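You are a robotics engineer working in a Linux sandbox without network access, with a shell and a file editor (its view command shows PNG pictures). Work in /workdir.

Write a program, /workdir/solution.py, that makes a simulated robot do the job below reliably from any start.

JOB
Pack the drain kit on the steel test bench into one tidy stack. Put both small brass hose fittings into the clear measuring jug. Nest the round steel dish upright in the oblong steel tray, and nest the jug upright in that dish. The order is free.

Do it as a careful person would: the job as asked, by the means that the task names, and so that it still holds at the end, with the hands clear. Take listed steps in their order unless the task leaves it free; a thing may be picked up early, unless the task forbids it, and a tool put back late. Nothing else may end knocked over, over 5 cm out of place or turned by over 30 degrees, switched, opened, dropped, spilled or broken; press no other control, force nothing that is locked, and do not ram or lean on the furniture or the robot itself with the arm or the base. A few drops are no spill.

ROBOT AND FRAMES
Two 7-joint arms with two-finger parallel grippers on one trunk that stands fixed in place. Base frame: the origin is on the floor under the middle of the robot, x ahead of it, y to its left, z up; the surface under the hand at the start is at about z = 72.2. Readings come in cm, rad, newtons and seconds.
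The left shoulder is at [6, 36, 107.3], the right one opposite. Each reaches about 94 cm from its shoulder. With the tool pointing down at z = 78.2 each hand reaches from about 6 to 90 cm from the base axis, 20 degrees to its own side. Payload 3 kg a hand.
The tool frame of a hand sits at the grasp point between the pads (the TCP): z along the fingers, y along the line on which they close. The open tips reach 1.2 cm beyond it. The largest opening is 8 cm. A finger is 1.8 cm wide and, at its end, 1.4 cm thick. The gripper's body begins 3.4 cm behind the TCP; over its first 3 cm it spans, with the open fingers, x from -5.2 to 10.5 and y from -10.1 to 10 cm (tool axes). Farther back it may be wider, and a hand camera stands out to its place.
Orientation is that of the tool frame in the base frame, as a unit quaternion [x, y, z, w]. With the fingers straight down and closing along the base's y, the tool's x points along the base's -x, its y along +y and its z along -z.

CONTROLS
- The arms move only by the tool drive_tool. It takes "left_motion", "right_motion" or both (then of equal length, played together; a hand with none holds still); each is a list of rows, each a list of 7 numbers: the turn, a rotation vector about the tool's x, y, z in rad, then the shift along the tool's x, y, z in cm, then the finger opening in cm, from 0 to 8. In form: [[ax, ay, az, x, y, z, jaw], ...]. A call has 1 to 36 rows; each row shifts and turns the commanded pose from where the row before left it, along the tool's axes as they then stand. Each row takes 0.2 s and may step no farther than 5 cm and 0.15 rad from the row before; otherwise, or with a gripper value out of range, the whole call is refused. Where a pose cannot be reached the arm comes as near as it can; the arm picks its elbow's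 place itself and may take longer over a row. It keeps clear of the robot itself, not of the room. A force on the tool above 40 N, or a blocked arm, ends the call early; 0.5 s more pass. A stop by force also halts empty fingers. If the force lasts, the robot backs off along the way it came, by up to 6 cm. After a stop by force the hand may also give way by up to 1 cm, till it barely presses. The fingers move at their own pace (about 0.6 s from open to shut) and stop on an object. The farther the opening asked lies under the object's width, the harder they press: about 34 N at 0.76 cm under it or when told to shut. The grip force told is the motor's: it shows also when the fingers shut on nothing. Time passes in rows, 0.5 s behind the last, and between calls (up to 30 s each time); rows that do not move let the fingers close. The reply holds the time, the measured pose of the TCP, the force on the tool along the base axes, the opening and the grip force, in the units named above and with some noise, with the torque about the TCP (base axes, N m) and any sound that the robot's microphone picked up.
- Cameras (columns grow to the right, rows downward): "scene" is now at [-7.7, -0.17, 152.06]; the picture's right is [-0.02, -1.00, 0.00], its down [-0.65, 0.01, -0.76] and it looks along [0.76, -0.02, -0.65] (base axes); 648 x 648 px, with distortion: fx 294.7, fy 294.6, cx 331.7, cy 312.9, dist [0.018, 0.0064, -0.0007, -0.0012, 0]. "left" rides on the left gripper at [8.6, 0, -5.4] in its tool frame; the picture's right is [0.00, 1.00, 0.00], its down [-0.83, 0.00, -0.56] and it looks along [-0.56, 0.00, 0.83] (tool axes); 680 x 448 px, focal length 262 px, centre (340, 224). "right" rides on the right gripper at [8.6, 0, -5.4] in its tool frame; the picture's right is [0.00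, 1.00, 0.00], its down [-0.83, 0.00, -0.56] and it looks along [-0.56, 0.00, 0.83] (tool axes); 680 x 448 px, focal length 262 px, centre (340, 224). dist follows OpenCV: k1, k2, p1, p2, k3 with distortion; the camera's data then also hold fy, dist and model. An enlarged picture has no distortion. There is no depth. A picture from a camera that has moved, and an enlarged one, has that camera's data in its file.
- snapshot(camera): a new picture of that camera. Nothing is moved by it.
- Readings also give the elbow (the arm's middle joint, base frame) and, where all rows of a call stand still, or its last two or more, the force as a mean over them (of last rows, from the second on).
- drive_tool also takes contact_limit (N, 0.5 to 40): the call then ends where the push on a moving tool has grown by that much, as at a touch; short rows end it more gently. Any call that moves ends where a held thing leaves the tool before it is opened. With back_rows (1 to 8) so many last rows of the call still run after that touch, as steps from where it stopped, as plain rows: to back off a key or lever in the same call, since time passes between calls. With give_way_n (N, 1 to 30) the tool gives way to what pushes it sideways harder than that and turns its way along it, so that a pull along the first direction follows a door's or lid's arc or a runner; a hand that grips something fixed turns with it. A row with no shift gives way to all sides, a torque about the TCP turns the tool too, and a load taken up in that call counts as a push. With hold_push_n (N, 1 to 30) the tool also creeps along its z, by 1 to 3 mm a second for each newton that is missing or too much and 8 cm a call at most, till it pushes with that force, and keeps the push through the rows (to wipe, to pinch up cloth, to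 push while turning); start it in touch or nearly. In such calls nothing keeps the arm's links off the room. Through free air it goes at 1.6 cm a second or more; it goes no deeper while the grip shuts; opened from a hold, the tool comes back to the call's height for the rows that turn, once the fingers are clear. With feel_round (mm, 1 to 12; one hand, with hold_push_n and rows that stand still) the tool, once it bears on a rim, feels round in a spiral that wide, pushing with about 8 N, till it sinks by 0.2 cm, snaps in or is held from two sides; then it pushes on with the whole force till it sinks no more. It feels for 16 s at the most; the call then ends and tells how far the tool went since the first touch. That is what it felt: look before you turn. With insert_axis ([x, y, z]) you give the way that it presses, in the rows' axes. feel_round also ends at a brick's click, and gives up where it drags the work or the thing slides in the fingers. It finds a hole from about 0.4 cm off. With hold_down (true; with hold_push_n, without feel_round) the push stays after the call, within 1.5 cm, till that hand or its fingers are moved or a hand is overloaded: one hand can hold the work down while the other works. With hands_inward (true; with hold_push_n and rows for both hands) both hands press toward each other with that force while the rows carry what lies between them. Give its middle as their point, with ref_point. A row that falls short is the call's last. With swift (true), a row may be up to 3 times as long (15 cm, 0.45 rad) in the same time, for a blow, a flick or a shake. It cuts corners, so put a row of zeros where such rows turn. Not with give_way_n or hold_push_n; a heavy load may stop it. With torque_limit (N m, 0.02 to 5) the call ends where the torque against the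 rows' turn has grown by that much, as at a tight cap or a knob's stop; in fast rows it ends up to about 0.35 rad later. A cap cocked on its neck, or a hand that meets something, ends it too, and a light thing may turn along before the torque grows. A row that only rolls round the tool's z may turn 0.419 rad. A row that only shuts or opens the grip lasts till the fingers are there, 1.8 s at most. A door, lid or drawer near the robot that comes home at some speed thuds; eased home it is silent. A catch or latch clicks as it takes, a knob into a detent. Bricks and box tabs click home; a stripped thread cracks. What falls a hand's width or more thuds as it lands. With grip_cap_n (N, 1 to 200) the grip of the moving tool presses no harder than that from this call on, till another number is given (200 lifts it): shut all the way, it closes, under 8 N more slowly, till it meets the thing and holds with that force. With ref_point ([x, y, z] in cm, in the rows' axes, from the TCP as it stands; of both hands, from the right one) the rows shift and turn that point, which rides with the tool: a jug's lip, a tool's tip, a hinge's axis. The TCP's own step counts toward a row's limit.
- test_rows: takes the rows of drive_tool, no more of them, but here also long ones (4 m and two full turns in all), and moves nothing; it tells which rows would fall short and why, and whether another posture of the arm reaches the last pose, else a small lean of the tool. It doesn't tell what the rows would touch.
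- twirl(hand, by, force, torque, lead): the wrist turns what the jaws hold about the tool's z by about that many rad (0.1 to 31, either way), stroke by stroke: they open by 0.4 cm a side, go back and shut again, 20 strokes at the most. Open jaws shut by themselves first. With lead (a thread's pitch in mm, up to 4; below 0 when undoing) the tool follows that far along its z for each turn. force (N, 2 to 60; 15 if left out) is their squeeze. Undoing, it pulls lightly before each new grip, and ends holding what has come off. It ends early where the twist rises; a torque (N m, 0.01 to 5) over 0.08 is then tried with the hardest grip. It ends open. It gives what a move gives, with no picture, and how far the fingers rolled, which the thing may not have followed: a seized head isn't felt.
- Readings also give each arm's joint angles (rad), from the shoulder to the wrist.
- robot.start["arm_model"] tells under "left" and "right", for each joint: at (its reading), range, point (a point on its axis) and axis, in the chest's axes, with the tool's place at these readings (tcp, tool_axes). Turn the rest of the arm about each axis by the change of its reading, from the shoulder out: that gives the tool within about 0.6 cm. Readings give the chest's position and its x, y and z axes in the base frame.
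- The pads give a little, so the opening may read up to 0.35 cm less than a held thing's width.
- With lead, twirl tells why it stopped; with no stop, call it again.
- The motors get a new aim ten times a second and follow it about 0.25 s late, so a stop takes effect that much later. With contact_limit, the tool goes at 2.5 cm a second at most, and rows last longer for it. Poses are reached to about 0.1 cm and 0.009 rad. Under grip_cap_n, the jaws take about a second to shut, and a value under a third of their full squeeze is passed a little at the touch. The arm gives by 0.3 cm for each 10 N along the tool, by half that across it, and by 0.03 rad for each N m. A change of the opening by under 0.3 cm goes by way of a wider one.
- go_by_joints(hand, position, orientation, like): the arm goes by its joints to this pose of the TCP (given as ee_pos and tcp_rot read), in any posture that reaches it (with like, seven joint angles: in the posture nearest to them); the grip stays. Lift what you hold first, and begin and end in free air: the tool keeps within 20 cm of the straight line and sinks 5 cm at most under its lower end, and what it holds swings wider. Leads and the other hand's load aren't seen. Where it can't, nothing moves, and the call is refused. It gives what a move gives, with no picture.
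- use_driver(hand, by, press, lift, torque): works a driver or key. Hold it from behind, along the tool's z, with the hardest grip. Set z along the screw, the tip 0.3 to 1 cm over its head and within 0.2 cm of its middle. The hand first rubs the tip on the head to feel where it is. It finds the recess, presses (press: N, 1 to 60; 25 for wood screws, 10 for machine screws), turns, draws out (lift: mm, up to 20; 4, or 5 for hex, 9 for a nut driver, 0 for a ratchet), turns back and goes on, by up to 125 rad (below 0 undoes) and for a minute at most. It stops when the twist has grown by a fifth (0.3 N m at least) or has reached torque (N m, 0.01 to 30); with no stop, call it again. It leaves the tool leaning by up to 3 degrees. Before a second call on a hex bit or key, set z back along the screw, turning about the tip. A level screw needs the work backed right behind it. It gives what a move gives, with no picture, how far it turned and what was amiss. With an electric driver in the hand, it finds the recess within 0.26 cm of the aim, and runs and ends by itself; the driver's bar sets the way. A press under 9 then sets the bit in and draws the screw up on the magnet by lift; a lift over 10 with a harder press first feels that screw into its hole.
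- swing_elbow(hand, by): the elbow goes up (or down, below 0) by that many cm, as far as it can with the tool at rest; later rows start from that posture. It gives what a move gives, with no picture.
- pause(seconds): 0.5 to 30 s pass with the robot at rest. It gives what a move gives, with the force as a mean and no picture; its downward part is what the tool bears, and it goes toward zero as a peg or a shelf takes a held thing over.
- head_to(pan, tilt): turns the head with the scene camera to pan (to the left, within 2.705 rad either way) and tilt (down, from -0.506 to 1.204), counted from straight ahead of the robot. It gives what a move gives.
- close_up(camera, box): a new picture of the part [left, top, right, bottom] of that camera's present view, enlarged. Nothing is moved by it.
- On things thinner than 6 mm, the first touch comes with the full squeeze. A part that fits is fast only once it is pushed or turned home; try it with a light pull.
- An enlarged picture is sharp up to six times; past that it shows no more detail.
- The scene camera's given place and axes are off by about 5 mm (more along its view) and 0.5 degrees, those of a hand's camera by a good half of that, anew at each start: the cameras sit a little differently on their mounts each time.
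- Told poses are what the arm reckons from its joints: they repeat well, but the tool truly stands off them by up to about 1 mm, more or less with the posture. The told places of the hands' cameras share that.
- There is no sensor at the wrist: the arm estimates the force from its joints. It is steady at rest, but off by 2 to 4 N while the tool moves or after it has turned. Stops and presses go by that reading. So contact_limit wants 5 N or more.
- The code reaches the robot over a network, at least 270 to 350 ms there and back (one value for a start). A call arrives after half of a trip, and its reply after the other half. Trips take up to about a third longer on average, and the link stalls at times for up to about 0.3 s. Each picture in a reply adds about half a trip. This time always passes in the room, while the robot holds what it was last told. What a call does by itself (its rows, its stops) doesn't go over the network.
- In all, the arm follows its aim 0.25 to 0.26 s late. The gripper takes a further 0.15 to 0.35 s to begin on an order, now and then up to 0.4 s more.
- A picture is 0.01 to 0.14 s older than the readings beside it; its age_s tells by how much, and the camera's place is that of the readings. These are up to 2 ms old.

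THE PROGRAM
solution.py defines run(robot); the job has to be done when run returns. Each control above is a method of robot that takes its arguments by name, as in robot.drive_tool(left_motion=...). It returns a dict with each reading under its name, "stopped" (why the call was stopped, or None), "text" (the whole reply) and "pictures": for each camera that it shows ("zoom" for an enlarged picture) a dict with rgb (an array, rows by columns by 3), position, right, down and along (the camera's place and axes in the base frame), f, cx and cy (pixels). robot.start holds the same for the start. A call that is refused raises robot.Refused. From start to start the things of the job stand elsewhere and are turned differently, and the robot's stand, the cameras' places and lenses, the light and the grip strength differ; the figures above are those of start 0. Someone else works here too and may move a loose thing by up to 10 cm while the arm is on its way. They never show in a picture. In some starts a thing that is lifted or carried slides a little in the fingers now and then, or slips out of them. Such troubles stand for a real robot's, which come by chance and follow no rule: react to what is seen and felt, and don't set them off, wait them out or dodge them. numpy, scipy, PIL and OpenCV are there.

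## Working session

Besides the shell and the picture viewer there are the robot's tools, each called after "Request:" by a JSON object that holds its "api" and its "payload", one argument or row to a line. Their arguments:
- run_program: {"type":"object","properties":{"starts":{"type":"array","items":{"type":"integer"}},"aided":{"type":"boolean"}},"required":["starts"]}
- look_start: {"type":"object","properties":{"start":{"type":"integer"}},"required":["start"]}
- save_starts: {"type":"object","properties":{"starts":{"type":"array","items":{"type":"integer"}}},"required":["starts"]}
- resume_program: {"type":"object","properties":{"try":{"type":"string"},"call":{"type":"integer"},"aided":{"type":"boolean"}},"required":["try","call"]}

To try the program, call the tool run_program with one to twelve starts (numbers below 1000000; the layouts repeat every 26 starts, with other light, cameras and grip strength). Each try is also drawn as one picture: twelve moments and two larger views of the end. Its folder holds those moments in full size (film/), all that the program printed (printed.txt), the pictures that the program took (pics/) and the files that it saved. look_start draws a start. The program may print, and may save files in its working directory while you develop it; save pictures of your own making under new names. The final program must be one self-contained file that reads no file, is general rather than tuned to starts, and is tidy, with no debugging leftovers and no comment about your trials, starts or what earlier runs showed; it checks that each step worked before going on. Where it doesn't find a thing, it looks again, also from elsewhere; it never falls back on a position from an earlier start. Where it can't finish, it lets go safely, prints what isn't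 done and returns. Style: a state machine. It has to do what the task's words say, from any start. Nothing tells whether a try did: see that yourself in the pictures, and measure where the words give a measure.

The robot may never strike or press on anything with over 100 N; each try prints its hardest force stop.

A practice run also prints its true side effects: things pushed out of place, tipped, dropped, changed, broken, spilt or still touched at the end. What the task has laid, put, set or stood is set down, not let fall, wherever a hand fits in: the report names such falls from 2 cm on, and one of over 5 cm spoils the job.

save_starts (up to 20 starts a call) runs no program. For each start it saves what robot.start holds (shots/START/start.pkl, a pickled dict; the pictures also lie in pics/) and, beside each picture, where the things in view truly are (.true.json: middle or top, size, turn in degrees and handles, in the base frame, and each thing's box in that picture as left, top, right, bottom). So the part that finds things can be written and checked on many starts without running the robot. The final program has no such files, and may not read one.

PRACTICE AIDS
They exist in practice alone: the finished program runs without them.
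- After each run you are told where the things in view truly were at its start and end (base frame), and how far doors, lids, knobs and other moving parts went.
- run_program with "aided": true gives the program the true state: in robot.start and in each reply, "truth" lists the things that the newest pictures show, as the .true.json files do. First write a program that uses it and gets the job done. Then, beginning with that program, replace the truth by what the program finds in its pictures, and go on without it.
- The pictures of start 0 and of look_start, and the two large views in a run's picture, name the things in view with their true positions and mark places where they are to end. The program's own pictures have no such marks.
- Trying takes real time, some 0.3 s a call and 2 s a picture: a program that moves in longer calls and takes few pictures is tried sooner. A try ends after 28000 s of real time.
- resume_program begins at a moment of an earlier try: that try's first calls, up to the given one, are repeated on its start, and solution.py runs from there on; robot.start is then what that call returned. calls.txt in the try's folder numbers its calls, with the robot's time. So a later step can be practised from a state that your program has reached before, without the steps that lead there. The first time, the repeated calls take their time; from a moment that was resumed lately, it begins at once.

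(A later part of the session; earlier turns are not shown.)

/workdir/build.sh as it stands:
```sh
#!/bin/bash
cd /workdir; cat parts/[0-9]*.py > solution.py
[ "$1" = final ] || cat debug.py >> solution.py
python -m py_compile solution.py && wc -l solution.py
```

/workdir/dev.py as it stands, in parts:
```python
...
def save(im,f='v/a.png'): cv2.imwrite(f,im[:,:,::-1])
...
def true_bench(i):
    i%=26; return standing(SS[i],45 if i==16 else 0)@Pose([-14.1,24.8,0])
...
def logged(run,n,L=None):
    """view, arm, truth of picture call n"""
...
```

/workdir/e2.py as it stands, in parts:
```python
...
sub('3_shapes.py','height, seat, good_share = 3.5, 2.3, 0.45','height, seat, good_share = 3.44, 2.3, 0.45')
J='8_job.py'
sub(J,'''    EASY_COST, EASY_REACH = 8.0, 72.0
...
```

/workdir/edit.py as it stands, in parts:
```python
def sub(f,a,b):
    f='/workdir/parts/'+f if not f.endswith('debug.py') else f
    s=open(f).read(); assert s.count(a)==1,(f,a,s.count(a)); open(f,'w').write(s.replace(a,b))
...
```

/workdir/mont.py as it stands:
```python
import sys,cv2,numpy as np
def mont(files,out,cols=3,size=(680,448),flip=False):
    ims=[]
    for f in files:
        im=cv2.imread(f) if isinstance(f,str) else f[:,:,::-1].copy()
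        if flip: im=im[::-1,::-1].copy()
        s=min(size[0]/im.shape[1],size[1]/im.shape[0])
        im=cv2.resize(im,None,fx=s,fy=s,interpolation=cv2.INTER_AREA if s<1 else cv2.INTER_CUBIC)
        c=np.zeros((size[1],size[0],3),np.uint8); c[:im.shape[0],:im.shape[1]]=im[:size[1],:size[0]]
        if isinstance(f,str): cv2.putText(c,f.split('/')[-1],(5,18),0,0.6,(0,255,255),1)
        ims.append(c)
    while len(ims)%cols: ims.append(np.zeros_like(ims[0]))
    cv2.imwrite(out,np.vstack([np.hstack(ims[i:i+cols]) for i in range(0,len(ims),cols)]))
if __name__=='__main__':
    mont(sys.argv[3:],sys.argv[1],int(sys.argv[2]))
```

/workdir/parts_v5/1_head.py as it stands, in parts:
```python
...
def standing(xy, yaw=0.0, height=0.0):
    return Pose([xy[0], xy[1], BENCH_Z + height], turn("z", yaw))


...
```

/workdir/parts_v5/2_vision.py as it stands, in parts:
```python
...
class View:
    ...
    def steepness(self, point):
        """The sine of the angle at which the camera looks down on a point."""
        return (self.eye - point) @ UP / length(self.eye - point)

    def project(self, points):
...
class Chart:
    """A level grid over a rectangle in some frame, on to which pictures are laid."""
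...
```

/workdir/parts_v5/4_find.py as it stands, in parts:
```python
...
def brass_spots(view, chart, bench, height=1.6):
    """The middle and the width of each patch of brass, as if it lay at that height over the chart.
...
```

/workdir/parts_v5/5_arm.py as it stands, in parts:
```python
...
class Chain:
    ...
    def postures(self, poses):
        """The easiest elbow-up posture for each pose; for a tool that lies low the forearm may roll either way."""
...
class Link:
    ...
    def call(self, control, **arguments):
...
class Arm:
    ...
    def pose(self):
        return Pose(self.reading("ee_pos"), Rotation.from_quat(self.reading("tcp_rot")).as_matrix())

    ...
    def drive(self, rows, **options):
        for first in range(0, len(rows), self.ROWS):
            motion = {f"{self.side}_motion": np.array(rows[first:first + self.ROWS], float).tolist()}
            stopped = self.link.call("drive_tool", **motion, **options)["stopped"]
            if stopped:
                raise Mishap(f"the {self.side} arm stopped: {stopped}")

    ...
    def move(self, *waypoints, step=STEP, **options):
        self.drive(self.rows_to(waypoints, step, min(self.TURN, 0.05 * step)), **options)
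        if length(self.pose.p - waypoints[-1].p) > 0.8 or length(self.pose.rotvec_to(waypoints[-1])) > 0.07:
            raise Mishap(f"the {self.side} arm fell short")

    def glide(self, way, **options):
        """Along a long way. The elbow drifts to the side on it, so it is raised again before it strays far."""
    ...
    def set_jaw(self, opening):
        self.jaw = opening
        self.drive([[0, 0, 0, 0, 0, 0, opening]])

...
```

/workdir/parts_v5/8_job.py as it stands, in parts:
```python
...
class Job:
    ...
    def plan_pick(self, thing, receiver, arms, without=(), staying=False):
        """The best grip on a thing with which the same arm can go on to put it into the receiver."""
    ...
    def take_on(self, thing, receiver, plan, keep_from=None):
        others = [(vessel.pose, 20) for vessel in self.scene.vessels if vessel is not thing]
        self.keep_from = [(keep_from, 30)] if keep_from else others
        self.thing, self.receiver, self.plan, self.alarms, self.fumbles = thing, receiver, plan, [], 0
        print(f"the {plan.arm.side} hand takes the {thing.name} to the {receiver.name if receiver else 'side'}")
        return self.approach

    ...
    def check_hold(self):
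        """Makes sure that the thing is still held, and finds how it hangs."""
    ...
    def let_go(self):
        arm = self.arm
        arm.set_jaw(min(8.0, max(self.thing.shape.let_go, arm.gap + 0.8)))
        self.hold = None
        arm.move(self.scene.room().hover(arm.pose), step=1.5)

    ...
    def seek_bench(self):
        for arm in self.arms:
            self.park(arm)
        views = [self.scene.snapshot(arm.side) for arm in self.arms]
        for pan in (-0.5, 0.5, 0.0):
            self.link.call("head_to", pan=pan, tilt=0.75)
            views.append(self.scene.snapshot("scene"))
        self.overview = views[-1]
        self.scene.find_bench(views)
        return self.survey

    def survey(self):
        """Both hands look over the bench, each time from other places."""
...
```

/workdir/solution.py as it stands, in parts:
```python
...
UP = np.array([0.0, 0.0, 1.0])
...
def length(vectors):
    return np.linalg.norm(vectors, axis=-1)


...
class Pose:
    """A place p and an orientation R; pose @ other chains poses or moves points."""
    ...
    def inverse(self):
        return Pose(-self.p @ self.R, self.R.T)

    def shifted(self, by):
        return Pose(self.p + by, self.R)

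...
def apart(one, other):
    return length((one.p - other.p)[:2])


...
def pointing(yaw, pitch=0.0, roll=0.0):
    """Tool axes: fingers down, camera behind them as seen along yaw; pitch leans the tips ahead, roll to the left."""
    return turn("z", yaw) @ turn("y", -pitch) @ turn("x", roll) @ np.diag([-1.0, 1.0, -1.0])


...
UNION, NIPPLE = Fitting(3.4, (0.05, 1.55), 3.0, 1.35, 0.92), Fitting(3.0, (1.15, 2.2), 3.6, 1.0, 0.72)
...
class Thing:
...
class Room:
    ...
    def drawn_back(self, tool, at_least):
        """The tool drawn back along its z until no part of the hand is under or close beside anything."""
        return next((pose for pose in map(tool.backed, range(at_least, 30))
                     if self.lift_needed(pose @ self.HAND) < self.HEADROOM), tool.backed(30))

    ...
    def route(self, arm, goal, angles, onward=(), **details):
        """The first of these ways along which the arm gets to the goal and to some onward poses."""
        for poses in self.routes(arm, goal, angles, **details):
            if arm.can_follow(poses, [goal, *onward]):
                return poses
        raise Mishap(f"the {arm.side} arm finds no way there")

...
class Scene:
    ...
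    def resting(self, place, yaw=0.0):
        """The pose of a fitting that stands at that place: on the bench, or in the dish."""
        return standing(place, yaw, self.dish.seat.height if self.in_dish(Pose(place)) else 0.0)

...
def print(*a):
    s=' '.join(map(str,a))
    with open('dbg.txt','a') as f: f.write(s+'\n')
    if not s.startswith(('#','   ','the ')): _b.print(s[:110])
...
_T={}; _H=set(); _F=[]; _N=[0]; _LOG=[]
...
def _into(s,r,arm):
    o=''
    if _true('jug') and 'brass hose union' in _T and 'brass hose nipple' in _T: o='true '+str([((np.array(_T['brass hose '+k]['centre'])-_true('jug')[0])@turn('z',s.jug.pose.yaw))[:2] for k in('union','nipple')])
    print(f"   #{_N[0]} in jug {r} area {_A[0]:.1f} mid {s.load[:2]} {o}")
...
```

View /workdir/v/a.png

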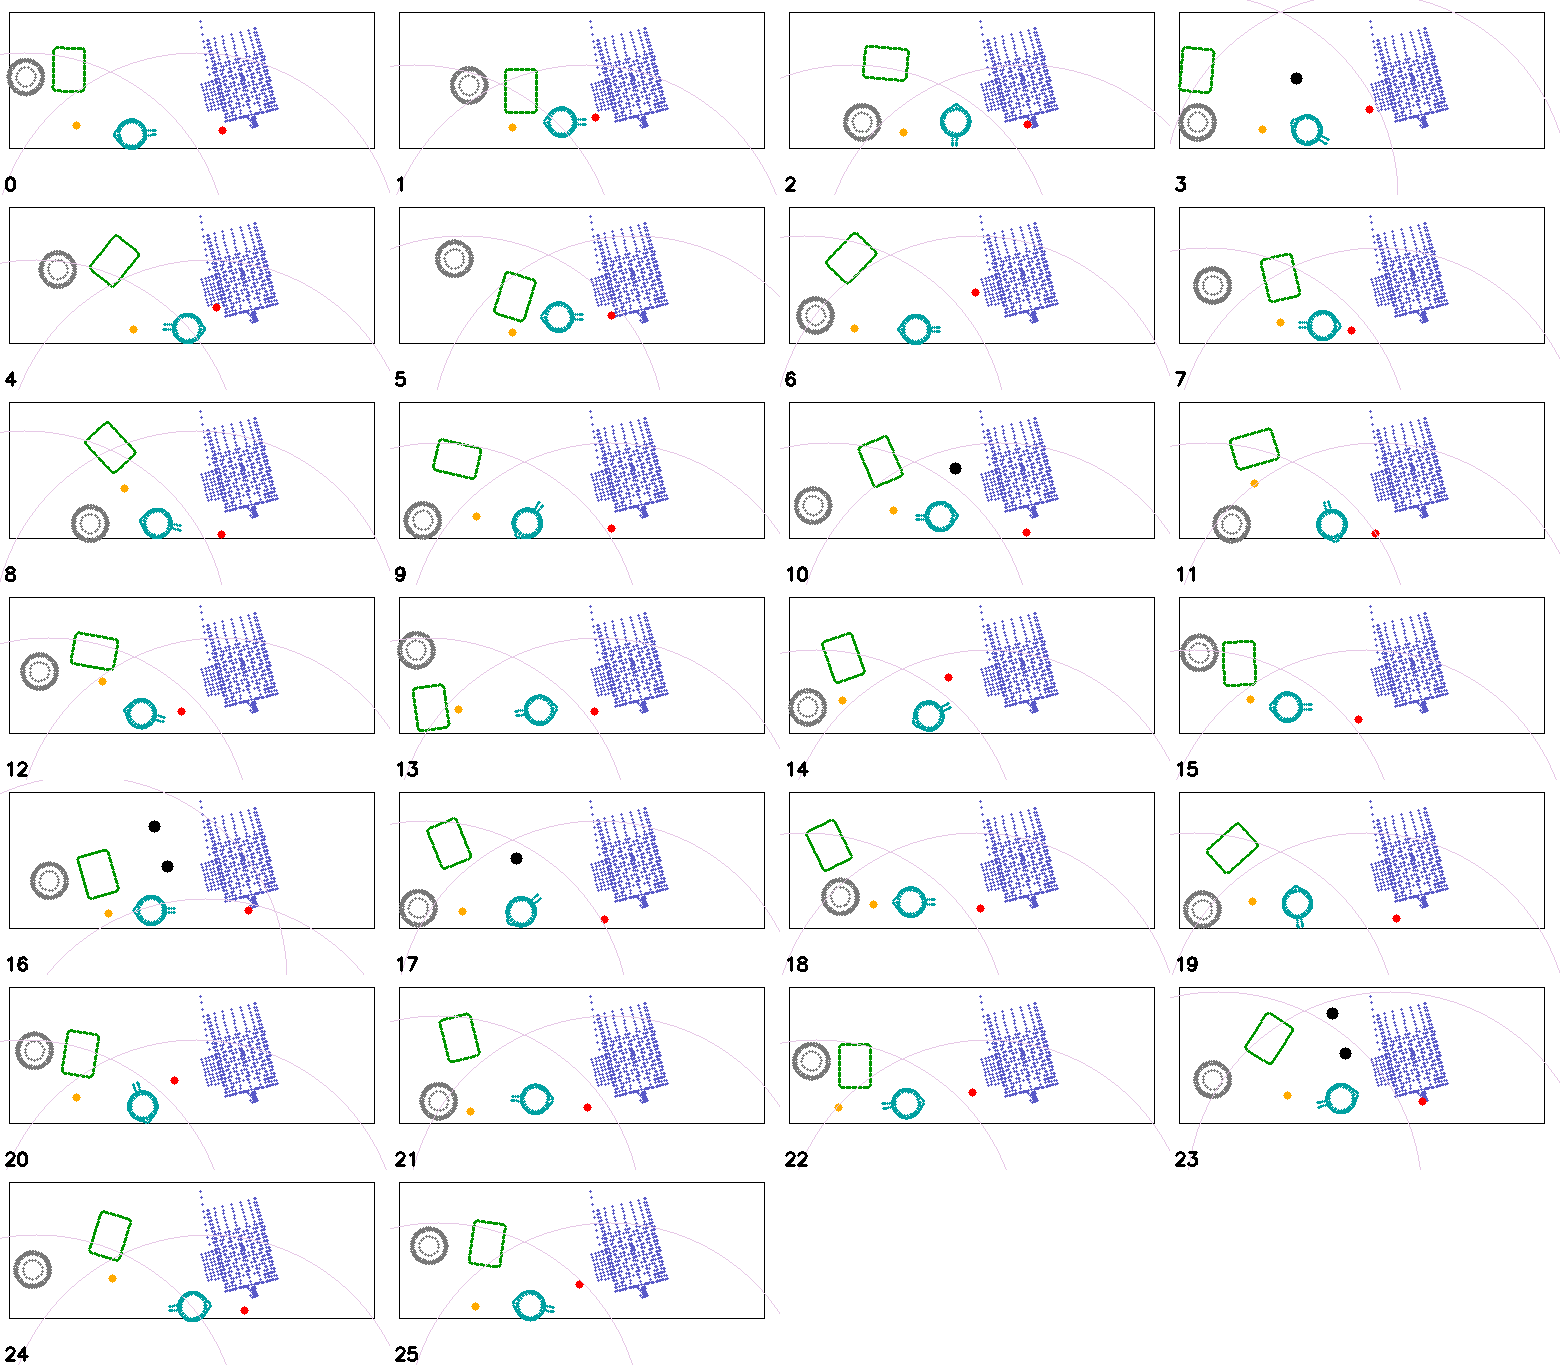

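```bash
cd /workdir && cat > exp7.py <<'E'

class Exp(Job):
    n=0; rng=np.random.default_rng()
    MOST_MISHAPS=5
    def choose(self):
        s=self.scene; self.plan=None
        t=_T['brass hose nipple']
        if self.n>=7 or t['centre'][2]<70: return None
        c=Pose(t['centre']); near=[f for f in s.loose_fittings if apart(f.pose,c)<3]
        if not near:
            _b.print('unseen',[apart(f.pose,c)<3 for f in s.doubtful],t['tilt']); near=[Thing('fitting',NIPPLE,s.resting(c.p))]; s.loose_fittings+=near
        plan=self.plan_pick(near[0],None,self.arms)
        return plan and self.take_on(near[0],None,plan)
    def lift(self):
        arm,s=self.arm,self.scene; t0=_T['brass hose nipple']['tilt']
        room=s.room(without=[self.thing]); arm.move(room.drawn_back(arm.pose,4),step=1.0); self.check_hold()
        h=(17,17,9)[self.n%3]; self.n+=1
        goal=s.bench@Pose([21,9,1.8+h],pointing(self.rng.uniform(-40,40),self.rng.uniform(-5,20)))
        arm.glide(room.route(arm,goal,arm.chain.postures([goal])[0][0],pace=1.8,load=self.hold.inverse()@self.thing.shape.skin),step=2.0)
        arm.move(goal); self.check_hold(); self.link.call('snapshot',camera=arm.side); a=_T['brass hose nipple']
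        arm.set_jaw(4.2); self.hold=None; self.link.call('pause',seconds=2); self.plan=None
        arm.move(arm.pose.shifted(12*UP)); self.survey(); b=_T['brass hose nipple']
        d=np.subtract(b['centre'],a['centre']); _b.print(f"DROP h{h} tilt {a['tilt']} -> {b['tilt']} travel {length(d[:2]):.0f} {d[:2].round()} z {b['centre'][2]}")
        return self.choose
    def wind_up(self): pass
def run(robot): Exp(robot).run()
E
python - <<'E'
from edit import *
sub('5_arm.py','''        self.jaw = opening
        self.drive([[0, 0, 0, 0, 0, 0, opening]])''','''        self.jaw = min(8.0, opening)
        self.drive([[0, 0, 0, 0, 0, 0, self.jaw]])''')
sub('8_job.py','arm.set_jaw(min(8.0, max(self.thing.shape.let_go, arm.gap + 0.8)))','arm.set_jaw(max(self.thing.shape.let_go, arm.gap + 0.8))')
E
./build.sh && cat exp7.py >> solution.py
```

```text
1798 solution.py
```

Request:
{"api": "run_program", "payload": {
  "starts": [0,6,15,22,25,3],
  "aided": true
}}

```text
start 0: the program ran to its end; ended at 591 s after 291 calls; force stops 0; side effects: none; picture: runs/038_start0/film.png
truly, at the start (base frame, cm): brass hose nipple middle [58.5, -46.9, 73.9], turned -159.0 degrees; jug top [57.0, -8.8, 72.6], turned -86.0 degrees; brass hose union middle [60.6, 14.2, 73.7], turned 102.0 degrees; steel parts dish middle [80.8, 35.2, 74.3], turned 6.0 degrees; drip tray top [83.9, 17.3, 72.6], turned 89.0 degrees; measuring jug middle [57.1, -10.3, 79.4], turned -86.0 degrees; parts dish top [80.8, 35.2, 73.6], turned 6.0 degrees
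truly, at the end (base frame, cm): brass hose nipple middle [74.2, -7.2, 73.7], turned -128.0 degrees; jug top [57.0, -8.8, 72.6], turned -86.0 degrees; brass hose union middle [60.6, 14.2, 73.7], turned 102.0 degrees; steel parts dish middle [80.8, 35.2, 74.3], turned 6.0 degrees; drip tray top [83.9, 17.3, 72.6], turned 89.0 degrees; measuring jug middle [57.1, -10.3, 79.4], turned -86.0 degrees; parts dish top [80.8, 35.2, 73.6], turned 6.0 degrees; motor shaft middle [62.8, -59.4, 83.5], turned to 0.0 degrees (shut 0.0, open 360.0)
truly, parts that move: motor shaft turns from 0 (shut) to 360 (open) degrees: 0 at the start, 0 to 0 on the way, 0 at the end; drive isolator turns from 0 (shut) to 90 (open) degrees: 0 at the start, 0 to 0 on the way, 0 at the end
lift: the right arm stopped: stopped in row 18 (right hand): the held thing left the tool; the commanded pose 
approach: no fitting shows there from close by
unseen [np.True_] 90
approach: no fitting shows there from close by
unseen [np.True_] 90
DROP h17 tilt 90 -> 90 travel 0 [0. 0.] z 73.7
DROP h9 tilt 114 -> 0 travel 4 [ 3. -2.] z 73.9
DROP h17 tilt 7 -> 116 travel 8 [ 7. -4.] z 73.7
DROP h17 tilt 113 -> 90 travel 9 [ 7. -6.] z 73.7
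DROP h9 tilt 89 -> 61 travel 2 [ 1. -1.] z 73.9
DROP h17 tilt 69 -> 90 travel 18 [ 3. 18.] z 73.7

start 6: the program ran to its end; ended at 213 s after 93 calls; force stops 0; side effects: none; picture: runs/038_start6/film.png
truly, at the start (base frame, cm): brass hose nipple middle [67.3, -35.3, 73.9], turned 43.0 degrees; jug top [51.9, -10.6, 72.6], turned -90.0 degrees; brass hose union middle [52.4, 15.0, 73.7], turned 179.0 degrees; steel parts dish middle [57.7, 31.2, 74.3], turned -59.0 degrees; drip tray top [81.6, 16.3, 72.6], turned 46.0 degrees; measuring jug middle [51.9, -12.1, 79.4], turned -90.0 degrees; parts dish top [57.7, 31.2, 73.6], turned -59.0 degrees
truly, at the end (base frame, cm): brass hose nipple middle [72.7, -23.8, 76.9], turned 14.0 degrees; jug top [51.9, -10.6, 72.6], turned -90.0 degrees; brass hose union middle [52.4, 15.0, 73.7], turned 179.0 degrees; steel parts dish middle [57.7, 31.2, 74.3], turned -59.0 degrees; drip tray top [81.6, 16.3, 72.6], turned 46.0 degrees; measuring jug middle [51.9, -12.1, 79.4], turned -90.0 degrees; parts dish top [57.7, 31.2, 73.6], turned -59.0 degrees; motor shaft middle [57.8, -59.4, 83.5], turned to 0.0 degrees (shut 0.0, open 360.0)
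truly, parts that move: motor shaft turns from 0 (shut) to 360 (open) degrees: 0 at the start, 0 to 0 on the way, 0 at the end; drive isolator turns from 0 (shut) to 90 (open) degrees: 0 at the start, 0 to 0 on the way, 0 at the end
DROP h17 tilt 29 -> 90 travel 4 [-4. -3.] z 73.7
DROP h17 tilt 90 -> 90 travel 6 [6. 1.] z 76.9
unseen [np.True_] 90
approach: no fitting shows there from close by
unseen [np.False_, np.True_, np.True_] 90

start 15: the program ran to its end; ended at 513 s after 254 calls; force stops 0; side effects: hose nipple on the floor; picture: runs/038_start15/film.png
truly, at the start (base frame, cm): brass hose nipple middle [62.0, -32.4, 73.9], turned 116.0 degrees; jug top [67.0, -2.9, 72.6], turned -90.0 degrees; brass hose union middle [70.0, 12.4, 73.7], turned -25.0 degrees; steel parts dish middle [89.6, 33.8, 74.3], turned 177.0 degrees; drip tray top [85.2, 17.1, 72.6], turned -88.0 degrees; measuring jug middle [67.0, -4.4, 79.4], turned -90.0 degrees; parts dish top [89.6, 33.8, 73.6], turned 177.0 degrees
truly, at the end (base frame, cm): jug top [66.8, -2.8, 72.6], turned -89.0 degrees; brass hose union middle [70.0, 12.4, 73.7], turned -25.0 degrees; steel parts dish middle [89.6, 33.8, 74.3], turned 177.0 degrees; drip tray top [85.2, 17.1, 72.6], turned -88.0 degrees; measuring jug middle [66.8, -4.2, 79.4], turned -89.0 degrees; parts dish top [89.6, 33.8, 73.6], turned 177.0 degrees; steel drip tray middle [85.2, 17.1, 73.9], turned -88.0 degrees; black spray gun middle [85.3, -9.5, 73.8], turned -80.0 degrees; motor shaft middle [67.8, -59.4, 83.5], turned to 0.0 degrees (shut 0.0, open 360.0); drive isolator middle [108.6, -11.1, 120.9], turned to 0.0 degrees (shut 0.0, open 90.0)
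truly, parts that move: motor shaft turns from 0 (shut) to 360 (open) degrees: 0 at the start, 0 to 0 on the way, 0 at the end; drive isolator turns from 0 (shut) to 90 (open) degrees: 0 at the start, 0 to 0 on the way, 0 at the end
DROP h17 tilt 1 -> 0 travel 0 [ 0. -0.] z 73.9
DROP h17 tilt 2 -> 0 travel 0 [-0.  0.] z 73.9
DROP h9 tilt 19 -> 90 travel 3 [2. 2.] z 73.7
DROP h17 tilt 90 -> 90 travel 7 [ 7. -1.] z 73.7
DROP h17 tilt 113 -> 61 travel 31 [ 1. 31.] z 73.9
lift: the left arm finds no way there
DROP h17 tilt 39 -> 90 travel 77 [-77.  -5.] z 1.5

start 22: the program ran to its end; ended at 547 s after 257 calls; force stops 0; side effects: hose nipple on the floor; picture: runs/038_start22/film.png
truly, at the start (base frame, cm): brass hose nipple middle [69.1, -29.1, 73.9], turned -67.0 degrees; jug top [64.3, -1.8, 72.6], turned 96.0 degrees; brass hose union middle [62.5, 26.5, 73.7], turned 178.0 degrees; steel parts dish middle [82.0, 37.9, 74.3], turned -46.0 degrees; drip tray top [80.0, 19.7, 72.6], turned -90.0 degrees; measuring jug middle [64.1, -0.3, 79.4], turned 96.0 degrees; parts dish top [82.0, 37.9, 73.6], turned -46.0 degrees
truly, at the end (base frame, cm): jug top [64.3, -1.8, 72.6], turned 96.0 degrees; brass hose union middle [62.5, 26.5, 73.7], turned 178.0 degrees; steel parts dish middle [82.0, 37.9, 74.3], turned -46.0 degrees; drip tray top [80.0, 19.7, 72.6], turned -90.0 degrees; measuring jug middle [64.1, -0.3, 79.4], turned 96.0 degrees; parts dish top [82.0, 37.9, 73.6], turned -46.0 degrees; motor shaft middle [67.8, -54.4, 83.5], turned to 0.0 degrees (shut 0.0, open 360.0)
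truly, parts that move: motor shaft turns from 0 (shut) to 360 (open) degrees: 0 at the start, 0 to 0 on the way, 0 at the end; drive isolator turns from 0 (shut) to 90 (open) degrees: 0 at the start, 0 to 0 on the way, 0 at the end
DROP h17 tilt 3 -> 0 travel 0 [-0. -0.] z 73.9
DROP h17 tilt 21 -> 90 travel 8 [ 5. -6.] z 73.7
lift: the right arm stopped: stopped in row 15 (right hand): the held thing left the tool; the commanded pose 
DROP h17 tilt 90 -> 90 travel 0 [0. 0.] z 73.7
lift: the right arm stopped: stopped in row 8 (right hand): the held thing left the tool; the commanded pose i
DROP h9 tilt 1 -> 0 travel 0 [0. 0.] z 73.9
lift: the right arm stopped: stopped in row 8 (right hand): the held thing left the tool; the commanded pose i
DROP h17 tilt 15 -> 0 travel 71 [-47. -53.] z 1.7

start 25: the program ran to its end; ended at 363 s after 167 calls; force stops 0; side effects: none; picture: runs/038_start25/film.png
truly, at the start (base frame, cm): brass hose nipple middle [65.1, -23.0, 73.9], turned 117.0 degrees; jug top [56.4, -2.4, 72.6], turned -100.0 degrees; brass hose union middle [56.2, 20.4, 73.7], turned -154.0 degrees; steel parts dish middle [81.3, 39.7, 74.3], turned 37.0 degrees; drip tray top [82.1, 15.5, 72.6], turned 82.0 degrees; measuring jug middle [56.2, -3.9, 79.4], turned -100.0 degrees; parts dish top [81.3, 39.7, 73.6], turned 37.0 degrees
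truly, at the end (base frame, cm): brass hose nipple middle [83.3, -12.2, 74.2], turned 69.0 degrees; jug top [56.4, -2.4, 72.6], turned -100.0 degrees; brass hose union middle [56.2, 20.4, 73.7], turned -154.0 degrees; steel parts dish middle [81.3, 39.7, 74.3], turned 37.0 degrees; drip tray top [82.1, 15.5, 72.6], turned 82.0 degrees; measuring jug middle [56.2, -3.9, 79.4], turned -100.0 degrees; parts dish top [81.3, 39.7, 73.6], turned 37.0 degrees; black spray gun middle [80.7, -10.4, 73.8], turned -79.0 degrees; drive isolator middle [103.6, -1.1, 120.9], turned to 0.0 degrees (shut 0.0, open 90.0); motor shaft middle [62.8, -49.4, 83.5], turned to 0.0 degrees (shut 0.0, open 360.0); steel drip tray middle [82.1, 15.5, 73.9], turned 82.0 degrees
truly, parts that move: motor shaft turns from 0 (shut) to 360 (open) degrees: 0 at the start, 0 to 0 on the way, 0 at the end; drive isolator turns from 0 (shut) to 90 (open) degrees: 0 at the start, 0 to 0 on the way, 0 at the end
DROP h17 tilt 4 -> 0 travel 0 [-0. -0.] z 73.9
DROP h17 tilt 2 -> 0 travel 0 [-0.  0.] z 73.9
DROP h9 tilt 19 -> 79 travel 4 [ 2. -3.] z 73.8
DROP h17 tilt 131 -> 71 travel 12 [11.  3.] z 74.2
unseen [np.True_] 71

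start 3: the program ran to its end; ended at 216 s after 83 calls; force stops 0; side effects: hose nipple on the floor; picture: runs/038_start3/film.png
truly, at the start (base frame, cm): brass hose nipple middle [42.2, -37.0, 73.9], turned 112.0 degrees; jug top [33.7, -11.1, 72.6], turned -120.0 degrees; brass hose union middle [33.8, 7.3, 73.7], turned -125.0 degrees; steel parts dish middle [36.9, 34.5, 74.3], turned 110.0 degrees; drip tray top [58.7, 34.8, 72.6], turned 85.0 degrees; measuring jug middle [33.0, -12.4, 79.4], turned -120.0 degrees; parts dish top [36.9, 34.5, 73.6], turned 110.0 degrees; steel drip tray middle [58.7, 34.8, 73.9], turned 85.0 degrees; black spray gun middle [55.3, -6.8, 73.8], turned -80.0 degrees
truly, at the end (base frame, cm): jug top [33.6, -11.0, 72.6], turned -123.0 degrees; brass hose union middle [33.8, 7.3, 73.7], turned -125.0 degrees; steel parts dish middle [36.9, 34.5, 74.3], turned 110.0 degrees; drip tray top [58.7, 34.8, 72.6], turned 85.0 degrees; measuring jug middle [32.8, -12.2, 79.4], turned -123.0 degrees; parts dish top [36.9, 34.5, 73.6], turned 110.0 degrees; motor shaft middle [37.8, -59.4, 83.5], turned to 0.0 degrees (shut 0.0, open 360.0)
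truly, parts that move: motor shaft turns from 0 (shut) to 360 (open) degrees: 0 at the start, 0 to 0 on the way, 0 at the end; speed dial of the drive turns from 0 (shut) to 240 (open) degrees: 0 at the start, 0 to 0 on the way, 0 at the end; run key of the drive slides from 0 (shut) to 4 (open) mm: -0 at the start, -0 to -0 on the way, -0 at the end
approach: no fitting shows there from close by
unseen [np.True_] 0
DROP h17 tilt 20 -> 90 travel 91 [20. 89.] z 1.5
```

```bash
cd /workdir && ./build.sh; for s in 0 22; do grep -E " grasp |left the tool| recover |fittings|DROP" runs/038_start$s/dbg.txt | grep -B1 -A2 "left the tool" | cut -c1-250; done; grep -H -B3 "NOT" runs/038_start{0,3,6}/dbg.txt | grep -v elbow | cut -c6-190
```

```text
1798 solution.py
#35 t73 grasp right cost 6.2 [ 62.97 -44.06  75.1 ] lean 60 yaw 135 jaw 5.2 j5 -2.1
lift: the right arm stopped: stopped in row 18 (right hand): the held thing left the tool; the commanded pose is now the measured one
#40 t87 recover gap 0.0 F [ 0.9 -0.4  0.3] at [ 64.15 -35.35  90.58]
   fittings [(array([60.19, 14.38]), 'union err [-0.41  0.18] dyaw -12 tilt 0'), (array([ 76.13, -23.99]), 'nipple err [-0.47  0.51] dyaw -29 tilt 90')] doubtful 0 clutter 665
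#82 t171 grasp right cost 1.4 [ 81.97 -26.49  74.09] lean 10 yaw -80 jaw 5.2 j5 -0.2
lift: the right arm stopped: stopped in row 15 (right hand): the held thing left the tool; the commanded pose is now the measured one
#87 t185 recover gap 0.0 F [-2.  -1.4  1. ] at [ 71.23 -21.84  83.01]
   fittings [(array([62.37, 26.22]), 'union err [-0.13 -0.28] dyaw -28 tilt 0'), (array([ 62.63, -24.47]), 'nipple err [ 0.23 -0.87] dyaw -3 tilt 90')] doubtful 2 clutter 726
--
#144 t295 grasp right cost 0.4 [ 76.71 -20.77  74.09] lean 10 yaw -90 jaw 5.2 j5 0.2
lift: the right arm stopped: stopped in row 8 (right hand): the held thing left the tool; the commanded pose is now the measured one
#149 t306 recover gap 0.0 F [ 2.4 -0.1 -0.8] at [ 76.76 -21.36  80.85]
   fittings [(array([62.41, 26.2 ]), 'union err [-0.09 -0.3 ] dyaw -28 tilt 0'), (array([ 77.02, -23.97]), 'nipple err [ 0.02 -0.47] dyaw -2 tilt 0')] doubtful 2 clutter 701
--
#208 t434 grasp right cost 1.3 [ 76.83 -20.11  74.09] lean 10 yaw -4 jaw 5.2 j5 0.0
lift: the right arm stopped: stopped in row 8 (right hand): the held thing left the tool; the commanded pose is now the measured one
#211 t443 recover gap 0.0 F [1.7 0.3 0. ] at [ 77.98 -20.21  80.53]
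   fittings [(array([62.46, 26.25]), 'union err [-0.04 -0.25] dyaw -28 tilt 0'), (array([ 76.95, -21.01]), 'nipple err [-0.05 -0.61] dyaw -28 tilt 0')] doubtful 2 clutter 607
038_start0/dbg.txt-   fittings [(array([60.19, 14.38]), 'union err [-0.41  0.18] dyaw -12 tilt 0'), (array([ 76.13, -23.99]), 'nipple err [-0.47  0.51] dyaw -29 tilt 90')] doubtful 0 cl
038_start0/dbg.txt-the right hand takes the fitting to the side
038_start0/dbg.txt-#57 t108 approach right cost 1.5 [ 76.13 -23.99  74.09] lean 10 yaw -90 jaw 5.2 j5 0.2
038_start0/dbg.txt:   #63 fitting NOT U sh 0.29 seen 1.00 [ 76.13 -23.99] nipple err [-0.47  0.51] dyaw -29 tilt 90

038_start0/dbg.txt-   fittings [(array([60.45, 14.18]), 'union err [-0.15 -0.02] dyaw -12 tilt 0')] doubtful 1 clutter 723
038_start0/dbg.txt-the right hand takes the fitting to the side
038_start0/dbg.txt-#79 t148 approach right cost 1.8 [ 76.6 -24.5  74. ] lean 0 yaw 40 jaw 5.2 j5 0.0
038_start0/dbg.txt:   #85 fitting NOT N sh 0.30 seen 0.99 [ 76.6 -24.5] nipple err [0. 0.] dyaw -29 tilt 90

038_start3/dbg.txt-#9 t12 approach right cost 9.6 [ 43.33 -36.51  75.16] lean 37 yaw -100 jaw 8.0 j5 -0.8
038_start3/dbg.txt-   #16 fitting N sh 0.70 seen 1.00 [ 41.93 -37.13] nipple err [-0.27 -0.13] dyaw -0 tilt 0
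038_start3/dbg.txt-#16 t45 close_in gap 8.0 F [ 0.2 -0.6  1.9] at [ 41.37 -25.93  89.56]
038_start3/dbg.txt:   #18 fitting NOT N sh 0.70 seen 1.00 [ 41.93 -37.13] nipple err [-0.27 -0.13] dyaw -0 tilt 0
038_start3/dbg.txt-#19 t61 approach right cost 11.2 [ 40.94 -35.65  75.16] lean 37 yaw -108 jaw 8.0 j5 -0.8
038_start3/dbg.txt:   #23 fitting NOT N sh 0.70 seen 1.00 [ 41.93 -37.13] nipple err [-0.27 -0.13] dyaw -0 tilt 0

038_start3/dbg.txt-#36 t85 approach right cost 11.8 [ 43.77 -36.16  75.16] lean 37 yaw -100 jaw 8.0 j5 -0.8
038_start3/dbg.txt-   #43 fitting N sh 0.70 seen 1.00 [ 41.92 -37.14] nipple err [-0.28 -0.14] dyaw -0 tilt 0
038_start3/dbg.txt-#43 t118 close_in gap 8.0 F [-0.7  1.  -0.3] at [ 41.86 -25.61  89.64]
038_start3/dbg.txt:   #45 fitting NOT N sh 0.70 seen 1.00 [ 41.92 -37.14] nipple err [-0.28 -0.14] dyaw -0 tilt 0
038_start3/dbg.txt-#46 t136 approach right cost 13.9 [ 43.36 -36.94  75.16] lean 37 yaw -98 jaw 8.0 j5 -0.8
038_start3/dbg.txt-   #51 fitting N sh 0.71 seen 1.00 [ 41.93 -37.14] nipple err [-0.27 -0.14] dyaw -0 tilt 0
038_start3/dbg.txt-#51 t140 close_in gap 8.0 F [ 0.2 -2.1  0.7] at [ 41.11 -26.51  89.62]
038_start3/dbg.txt:   #53 fitting NOT N sh 0.71 seen 1.00 [ 41.93 -37.14] nipple err [-0.27 -0.14] dyaw -0 tilt 0

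038_start6/dbg.txt-   fittings [(array([52.  , 14.93]), 'union err [-0.4  -0.07] dyaw -29 tilt 0'), (array([ 75.31, -20.97]), 'nipple err [2.61 2.83] dyaw 16 tilt 90'), (array([ 75.11, 
038_start6/dbg.txt-the right hand takes the fitting to the side
038_start6/dbg.txt-#74 t158 approach right cost 31.9 [ 72.8  -25.25  74.21] lean 50 yaw -160 jaw 8.0 j5 2.6
038_start6/dbg.txt:   #81 fitting NOT N sh 0.29 seen 1.00 [ 72.7 -23.8] nipple err [0. 0.] dyaw 16 tilt 90
```

```bash
cd /workdir && cat t50.py; cat parts/2_vision.py; sed -n 1,94p parts/4_find.py
```

```text
from dev import *
def show(items,out='v/a.png',s=1):
    ims=[]
    for run,n in items:
        v,arm,th=logged(run,n); it=[(UNION if 'union' in k else NIPPLE,standing(t['centre'],t['yaw']+30)) for k,t in th.items() if k.startswith('brass')]
        im=over(v,[(sh.skin,p) for sh,p in it],s=s,flip=False); im=cv2.resize(im,(680,448)); cv2.putText(im,f'{run} {n}',(5,20),0,.6,(255,255,0),2); ims.append(im)
    while len(ims)%2: ims.append(0*ims[0])
    save(np.vstack([np.hstack(ims[i:i+2]) for i in range(0,len(ims),2)]),out)
if __name__=='__main__':
    for r in ('031_start29','031_start26','031_start27','031_start32'):
        L=open(f'runs/{r}/dbg.txt').read().split('\n')
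        for i,l in enumerate(L):
            if l.startswith('close_in: no'): print(r,*[x[:150] for x in L[i-3:i+2]],sep='\n')
    L=runlog('031_start29'); print([(n,e[1]) for n,e in L.items() if 45<n<52 or 112<n<119])


# ---------------------------------------------------------------- pictures

class View:
    """One picture with its camera model and a mask of the pixels that may be used."""

    def __init__(self, picture):
        self.rgb = np.asarray(picture["rgb"], np.float32)
        self.grey = self.rgb.mean(axis=2)
        red, green, blue = np.log(cv2.GaussianBlur(self.rgb, None, 1.2) + 8).transpose(2, 0, 1)
        self.warmth, self.redness = red - blue, red - green
        self.eye = np.array(picture["position"], float)
        self.axes = np.array([picture["right"], picture["down"], picture["along"]], float)
        self.focal = np.array([picture["f"], picture.get("fy", picture["f"])], float)
        self.centre = np.array([picture["cx"], picture["cy"]], float) - 0.5
        self.dist = picture.get("dist")
        self.usable = np.ones(self.grey.shape, np.float32)
        self.grain = max(0.5, float(np.median(np.abs(np.diff(self.grey, axis=1)))))

    def depth(self, points):
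        return (points - self.eye) @ self.axes[2]

    def steepness(self, point):
        """The sine of the angle at which the camera looks down on a point."""
        return (self.eye - point) @ UP / length(self.eye - point)

    def project(self, points):
        local = (points - self.eye) @ self.axes.T
        xy = np.clip(local[..., :2] / np.maximum(local[..., 2:], 1e-3), -20, 20)
        if self.dist is not None:
            k1, k2, p1, p2, k3 = self.dist
            xy = np.clip(xy, -2, 2)
            x, y = xy[..., 0], xy[..., 1]
            r2 = x * x + y * y
            gain = 1 + k1 * r2 + k2 * r2 ** 2 + k3 * r2 ** 3
            xy = np.stack([x * gain + 2 * p1 * x * y + p2 * (r2 + 2 * x * x),
                           y * gain + p1 * (r2 + 2 * y * y) + 2 * p2 * x * y], axis=-1)
        return self.centre + self.focal * xy

    @staticmethod
    def sample(image, pixels, border=cv2.BORDER_REPLICATE):
        pixels = pixels.astype(np.float32)
        return cv2.remap(image, pixels.reshape(len(pixels), -1, 2), None, cv2.INTER_LINEAR,
                         borderMode=border).reshape(pixels.shape[:-1] + image.shape[2:])

    def shows(self, pixels):
        return self.sample(self.usable, pixels, cv2.BORDER_CONSTANT) > 0.99

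    def moved(self, by):
        """This view with its camera's place and axes corrected by a pose."""
        view = copy.copy(self)
        view.eye, view.axes = by @ self.eye, self.axes @ by.R.T
        return view

    def without(self, *solids):
        """This view with the outlines of some convex solids, given by their corners, masked out."""
        view = copy.copy(self)
        view.usable = self.usable.copy()
        for corners in solids:
            ahead = corners[self.depth(corners) > 0.5]
            if len(ahead) > 2:
                hull = cv2.convexHull(np.round(self.project(ahead)).astype(np.int32))
                cv2.fillConvexPoly(view.usable, hull, 0)
                cv2.polylines(view.usable, [hull], True, 0, 5)
        return view


class Chart:
    """A level grid over a rectangle in some frame, on to which pictures are laid."""

    def __init__(self, frame, low, high, cell):
        self.frame, self.low, self.cell = frame, np.array(low, float), cell
        x, y = np.meshgrid(np.arange(low[0], high[0], cell), np.arange(low[1], high[1], cell))
        self.points = frame @ np.stack([x, y, 0 * x], axis=-1)

    def pixels(self, view, height):
        return view.project(self.points + height * UP)

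    def edges(self, view, height):
        """The picture's edges at that height as complex numbers: strength, and twice the direction across them."""
        pixels = self.pixels(view, height)
        shrink = np.median(view.focal[0] * self.cell / length(self.points + height * UP - view.eye))
        grey = view.sample(cv2.GaussianBlur(view.grey, None, max(0.6, 0.4 * shrink)), pixels)
        dy, dx = np.gradient(cv2.GaussianBlur(grey, None, 0.7))
        power = cv2.GaussianBlur(dx * dx + dy * dy, None, 2.0) + (0.5 * view.grain) ** 2
        return np.complex64((dx + 1j * dy) ** 2 / power * ndimage.binary_erosion(view.shows(pixels), iterations=2))

    def warming(self, view, height):
        """Steps in the picture's warmth at that height, as complex numbers that point to the warmer side."""
        pixels = self.pixels(view, height)
        dy, dx = np.gradient(cv2.GaussianBlur(view.sample(view.warmth, pixels), None, 1.0))
        step = dx + 1j * dy
        return np.complex64(step / np.hypot(abs(step), 0.02) * ndimage.binary_erosion(view.shows(pixels), iterations=2))

    def coldness(self, view, height):
        """How much colder than its wide surroundings the picture is at that height, from -1 to 1."""
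        pixels = self.pixels(view, height)
        warmth, shown = view.sample(view.warmth, pixels), np.float32(view.shows(pixels))
        around = [cv2.GaussianBlur(layer, None, 15 / self.cell) for layer in (warmth * shown, shown)]
        return np.complex64(np.clip((around[0] / (around[1] + 1e-6) - warmth) / 0.15, -1, 1) * shown)


# ---------------------------------------------------------------- finding outlines in pictures

def search(shape, views, chart, count=3, slack=0.5):
    """The best few upright poses of a shape on a chart, by the match of edge directions."""
    rows, columns = chart.points.shape[:2]
    margin = int(max(length(level[:, :2]).max() for level in shape.levels) / chart.cell)
    size = [fft.next_fast_len(n + margin) for n in (rows, columns)]
    cues = shape.cues()
    spectra = [fft.fft2(ndimage.gaussian_filter(sum(field(chart, view, level[0, 2]) for view in views),
                                                slack / chart.cell), size) for level, field, _ in cues]
    best, best_yaw = np.full((rows, columns), -np.inf), np.zeros((rows, columns))
    for yaw in shape.yaws:
        product = 0
        for (level, _, multiple), spectrum in zip(cues, spectra):
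            spots = np.round(level[:, :3] @ turn("z", yaw).T / chart.cell).astype(int)
            across = np.radians(heading(level[:, 3:].T) + yaw + 90)
            template = np.zeros(size, np.complex64)
            np.add.at(template, (spots[:, 1], spots[:, 0]), np.exp(1j * multiple * across))
            product = product + spectrum * fft.fft2(template).conj()
        score = fft.ifft2(product).real[:rows, :columns]
        best_yaw[score > best] = yaw
        best = np.maximum(best, score)
    peaks = np.argwhere(best == ndimage.maximum_filter(best, size=int(6 * slack / chart.cell) | 1))
    peaks = sorted(map(tuple, peaks), key=lambda cell: -best[cell])[:count]
    return [Pose(chart.points[cell], chart.frame.R @ turn("z", best_yaw[cell])) for cell in peaks]


def probe(shape, pose, view, reach):
    """Looks across each projected edge point, up to reach cm away, for an edge that runs the same way.

    Gives the points, their normals in the picture, the edges' offsets, their strengths and the pixels per cm.
    """
    edges = shape.edges(pose.inverse() @ view.eye)
    points = pose @ edges[:, :3]
    pixels = view.project(points)
    along = view.project(points + 0.05 * edges[:, 3:] @ pose.R.T) - pixels
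    seen = view.shows(pixels) & (view.depth(points) > 2)
    if seen.sum() < 3:
        return None
    points, pixels, along = points[seen], pixels[seen], along[seen]
    along /= np.maximum(length(along), 1e-9)[:, None]
    normal = along[:, ::-1] * [1, -1]
    scale = view.focal[0] / view.depth(points)
    step = np.maximum(reach * scale / 10, 0.5)[:, None, None, None]
    stride = np.clip(0.1 * scale, 0.7, 2.5)[:, None, None, None]
    patch = view.sample(view.grey, pixels[:, None, None]
                        + np.arange(-20, 21)[:, None, None] * step * normal[:, None, None]
                        + np.arange(-3, 4)[:, None] * stride * along[:, None, None])
    slope = ndimage.gaussian_filter1d(patch.mean(axis=2), 1.3, axis=1, order=1)
    power = ndimage.gaussian_filter1d(slope ** 2, 1.6, axis=1)
    noise = (0.2 * view.grain) ** 2
    strength = power / (power + 2 * ndimage.gaussian_filter1d(power, 7, axis=1) + 3 * noise)
    index = np.arange(10, 31)
    peak = index[np.argmax((strength * power ** 0.1)[:, index] * np.exp(-((index - 20) / 14) ** 2), axis=1)]
    before, at, after = (power[np.arange(len(peak)), peak + k] for k in (-1, 0, 1))
    shift = np.clip(0.5 * (after - before) / np.maximum(2 * at - before - after, 1e-9), -1, 1)
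    offset = (peak - 20 + shift) * step[:, 0, 0, 0]
    return points, normal, offset, strength[np.arange(len(peak)), peak], scale


AS_TOLD = (0.4, 0.4, 0.4, 0.3, 0.3, 0.3)
ON_BENCH = (3, 3, 0.25, 0.3, 0.3, 20)
SEATED = (1, 1, 0.3, 1, 1, 20)
IN_HAND = (0.5, 0.5, 0.5, 8, 8, 8)
LOOSE = (3, 3, 3, 15, 15, 20)
WIDE, CLOSE, NARROW = (1.2, 0.8, 0.5, 0.3, 0.2), (0.6, 0.4, 0.3, 0.2), (0.5, 0.3, 0.2)


@dataclass
class Match:
    pose: Pose
    share: float
    seen: float

    @property
    def score(self):
        return self.share * min(1.0, self.seen / 0.7)


def fit(shape, guess, views, spread=ON_BENCH, reaches=WIDE, pivot=(0, 0, 0)):
    """Pulls a shape's edges on to the pictures' edges.

    spread is the doubt in the x, y and z of a pivot on the thing, and in the turns about it.
    """
    pose = guess
    doubt = np.concatenate([spread[:3], np.radians(spread[3:])])
    for reach in np.repeat(reaches, 2):
        rows, misses, trust = [], [], []
        for points, normal, offset, strength, scale, view in (
                (*found, view) for view in views if (found := probe(shape, pose, view, reach))):
            pull = np.stack([((view.project(points + 0.01 * axis) - view.project(points)) * normal).sum(axis=1)
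                             for axis in np.eye(3)], axis=1) / 0.01
```

```bash
cd /workdir && cat > t62.py <<'E'
from dev import *
def crop(run,n,size=9):
    v,arm,th=logged(run,n); ims=[]
    t=min([t for k,t in th.items() if k.startswith('brass')],key=lambda t:length(np.array(t['centre'])-arm.pose.p))
    c=v.project(np.array([t['centre']]))[0]; r=int(min(220,v.focal[0]*size/2/length(np.array(t['centre'])-v.eye)))
    im=np.clip(v.rgb*1.3*(0.6+0.4*v.usable[...,None]),0,255).astype(np.uint8)
    im=cv2.resize(cv2.getRectSubPix(im,(2*r,2*r),tuple(c)),(300,300),interpolation=cv2.INTER_CUBIC)
    b=true_bench(int(run.split('start')[1])); sp=brass_spots(v,Chart(standing(t['centre']),(-15,-15),(15,15),0.12),b)
    print(run,n,t['name'][11:],t['tilt'],'steep %.2f'%v.steepness(np.array(t['centre'])),[((p-t['centre'])[:2].round(1),round(w,2)) for p,w in sp])
    cv2.putText(im,f'{run[1:]} {n}',(5,20),0,.5,(255,255,0),1); return im
def sheet(items):
    ims=[crop(*x) for x in items]
    while len(ims)%4: ims.append(0*ims[0])
    save(np.vstack([np.hstack(ims[i:i+4]) for i in range(0,len(ims),4)]))
if __name__=='__main__':
    sheet([('038_start0',62),('038_start0',84),('038_start3',18),('038_start3',23),('038_start6',80),('035_start26',56),('035_start26',142),('038_start3',53)])
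E
python t62.py; grep -n -A3 "#5[0-9] \|#60" runs/035_start26/dbg.txt | cut -c1-150 | head -12; grep -E "fittings" runs/038_start25/dbg.txt | tail -1 | cut -c1-200
```

```text
038_start0 62 nipple 90 steep 0.96 [(array([-1.7,  3.1]), np.float64(0.72)), (array([-0.2, -0.2]), np.float64(1.62))]
038_start0 84 nipple 90 steep 0.92 [(array([-1.3,  3.2]), np.float64(1.2)), (array([0.2, 0.1]), np.float64(2.1))]
038_start3 18 nipple 0 steep 0.28 []
038_start3 23 nipple 0 steep 0.51 []
038_start6 80 nipple 90 steep 0.82 [(array([2. , 1.1]), np.float64(3.31)), (array([-2.1, -1.3]), np.float64(1.68))]
035_start26 56 union 180 steep 0.74 [(array([0.4, 0.8]), np.float64(0.58)), (array([1.9, 1. ]), np.float64(0.91)), (array([-0.2, -0.1]), np.float64(0.42)), (array([ 1.2, -0.8]), np.float64(0.48)), (array([-2.2, -0.8]), np.float64(0.77)), (array([-0.4, -1.4]), np.float64(0.59))]
33:   #50 confirm jug True sh 0.70 seen 0.95 [56.93 -8.82 72.2 ] y-85 t0.0 err [-0.07 -0.02  0.  ] truetilt 0 dyaw 1.4
34-   fittings [(array([62.8 ,  2.61]), 'union err [-0.1  -0.39] dyaw -2 tilt 180'), (array([ 58.34, -46.96]), 'nipple err [-0.16 -0.06] dyaw 9 tilt 0
35:#50 t95 choose 
36-the left hand takes the fitting to the jug
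37:#50 t95 approach left cost 0.7 [62.8   2.61 74.19] lean 20 yaw -150 jaw 5.2 j5 0.3
38:   #56 fitting NOT U sh 0.00 seen 0.00 [62.8   2.61] union err [-0.1  -0.39] dyaw -2 tilt 180
39-approach: no fitting shows there from close by
40:#56 t120 recover gap 5.21 F [-0.3 -0.2 -0.3] at [66.97  4.95 87.36]
41:#58 t122 survey 
42-   #64 bench sh 0.42 seen 1.56 [ 50.89 -34.2   72.2 ] y0 t0.0
43-   #65 confirm dish True sh 0.85 seen 1.00 [80.69 35.19 72.2 ] y-0 t0.0 err [-0.11 -0.01  0.  ] truetilt 0
44-   #66 confirm tray True sh 0.86 seen 0.82 [83.96 17.39 72.2 ] y89 t0.0 err [0.06 0.09 0.  ] truetilt 0 dyaw -0.2
   fittings [(array([56.21, 20.59]), 'union err [0.01 0.19] dyaw 4 tilt 0')] doubtful 1 clutter 607Traceback (most recent call last):
  File "/workdir/t62.py", line 16, in <module>
    sheet([('038_start0',62),('038_start0',84),('038_start3',18),('038_start3',23),('038_start6',80),('035_start26',56),('035_start26',142),('038_start3',53)])
    ~~~~~^^^^^^^^^^^^^^^^^^^^^^^^^^^^^^^^^^^^^^^^^^^^^^^^^^^^^^^^^^^^^^^^^^^^^^^^^^^^^^^^^^^^^^^^^^^^^^^^^^^^^^^^^^^^^^^^^^^^^^^^^^^^^^^^^^^^^^^^^^^^^^^^^^^^^^
  File "/workdir/t62.py", line 12, in sheet
    ims=[crop(*x) for x in items]
         ~~~~^^^^
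  File "/workdir/t62.py", line 3, in crop
    v,arm,th=logged(run,n); ims=[]
             ~~~~~~^^^^^^^
  File "/workdir/dev.py", line 59, in logged
    L=L or runlog(run); _,control,a,r,pics=L[n]; k=list(pics)[0]
                                           ~^^^
KeyError: 142
```

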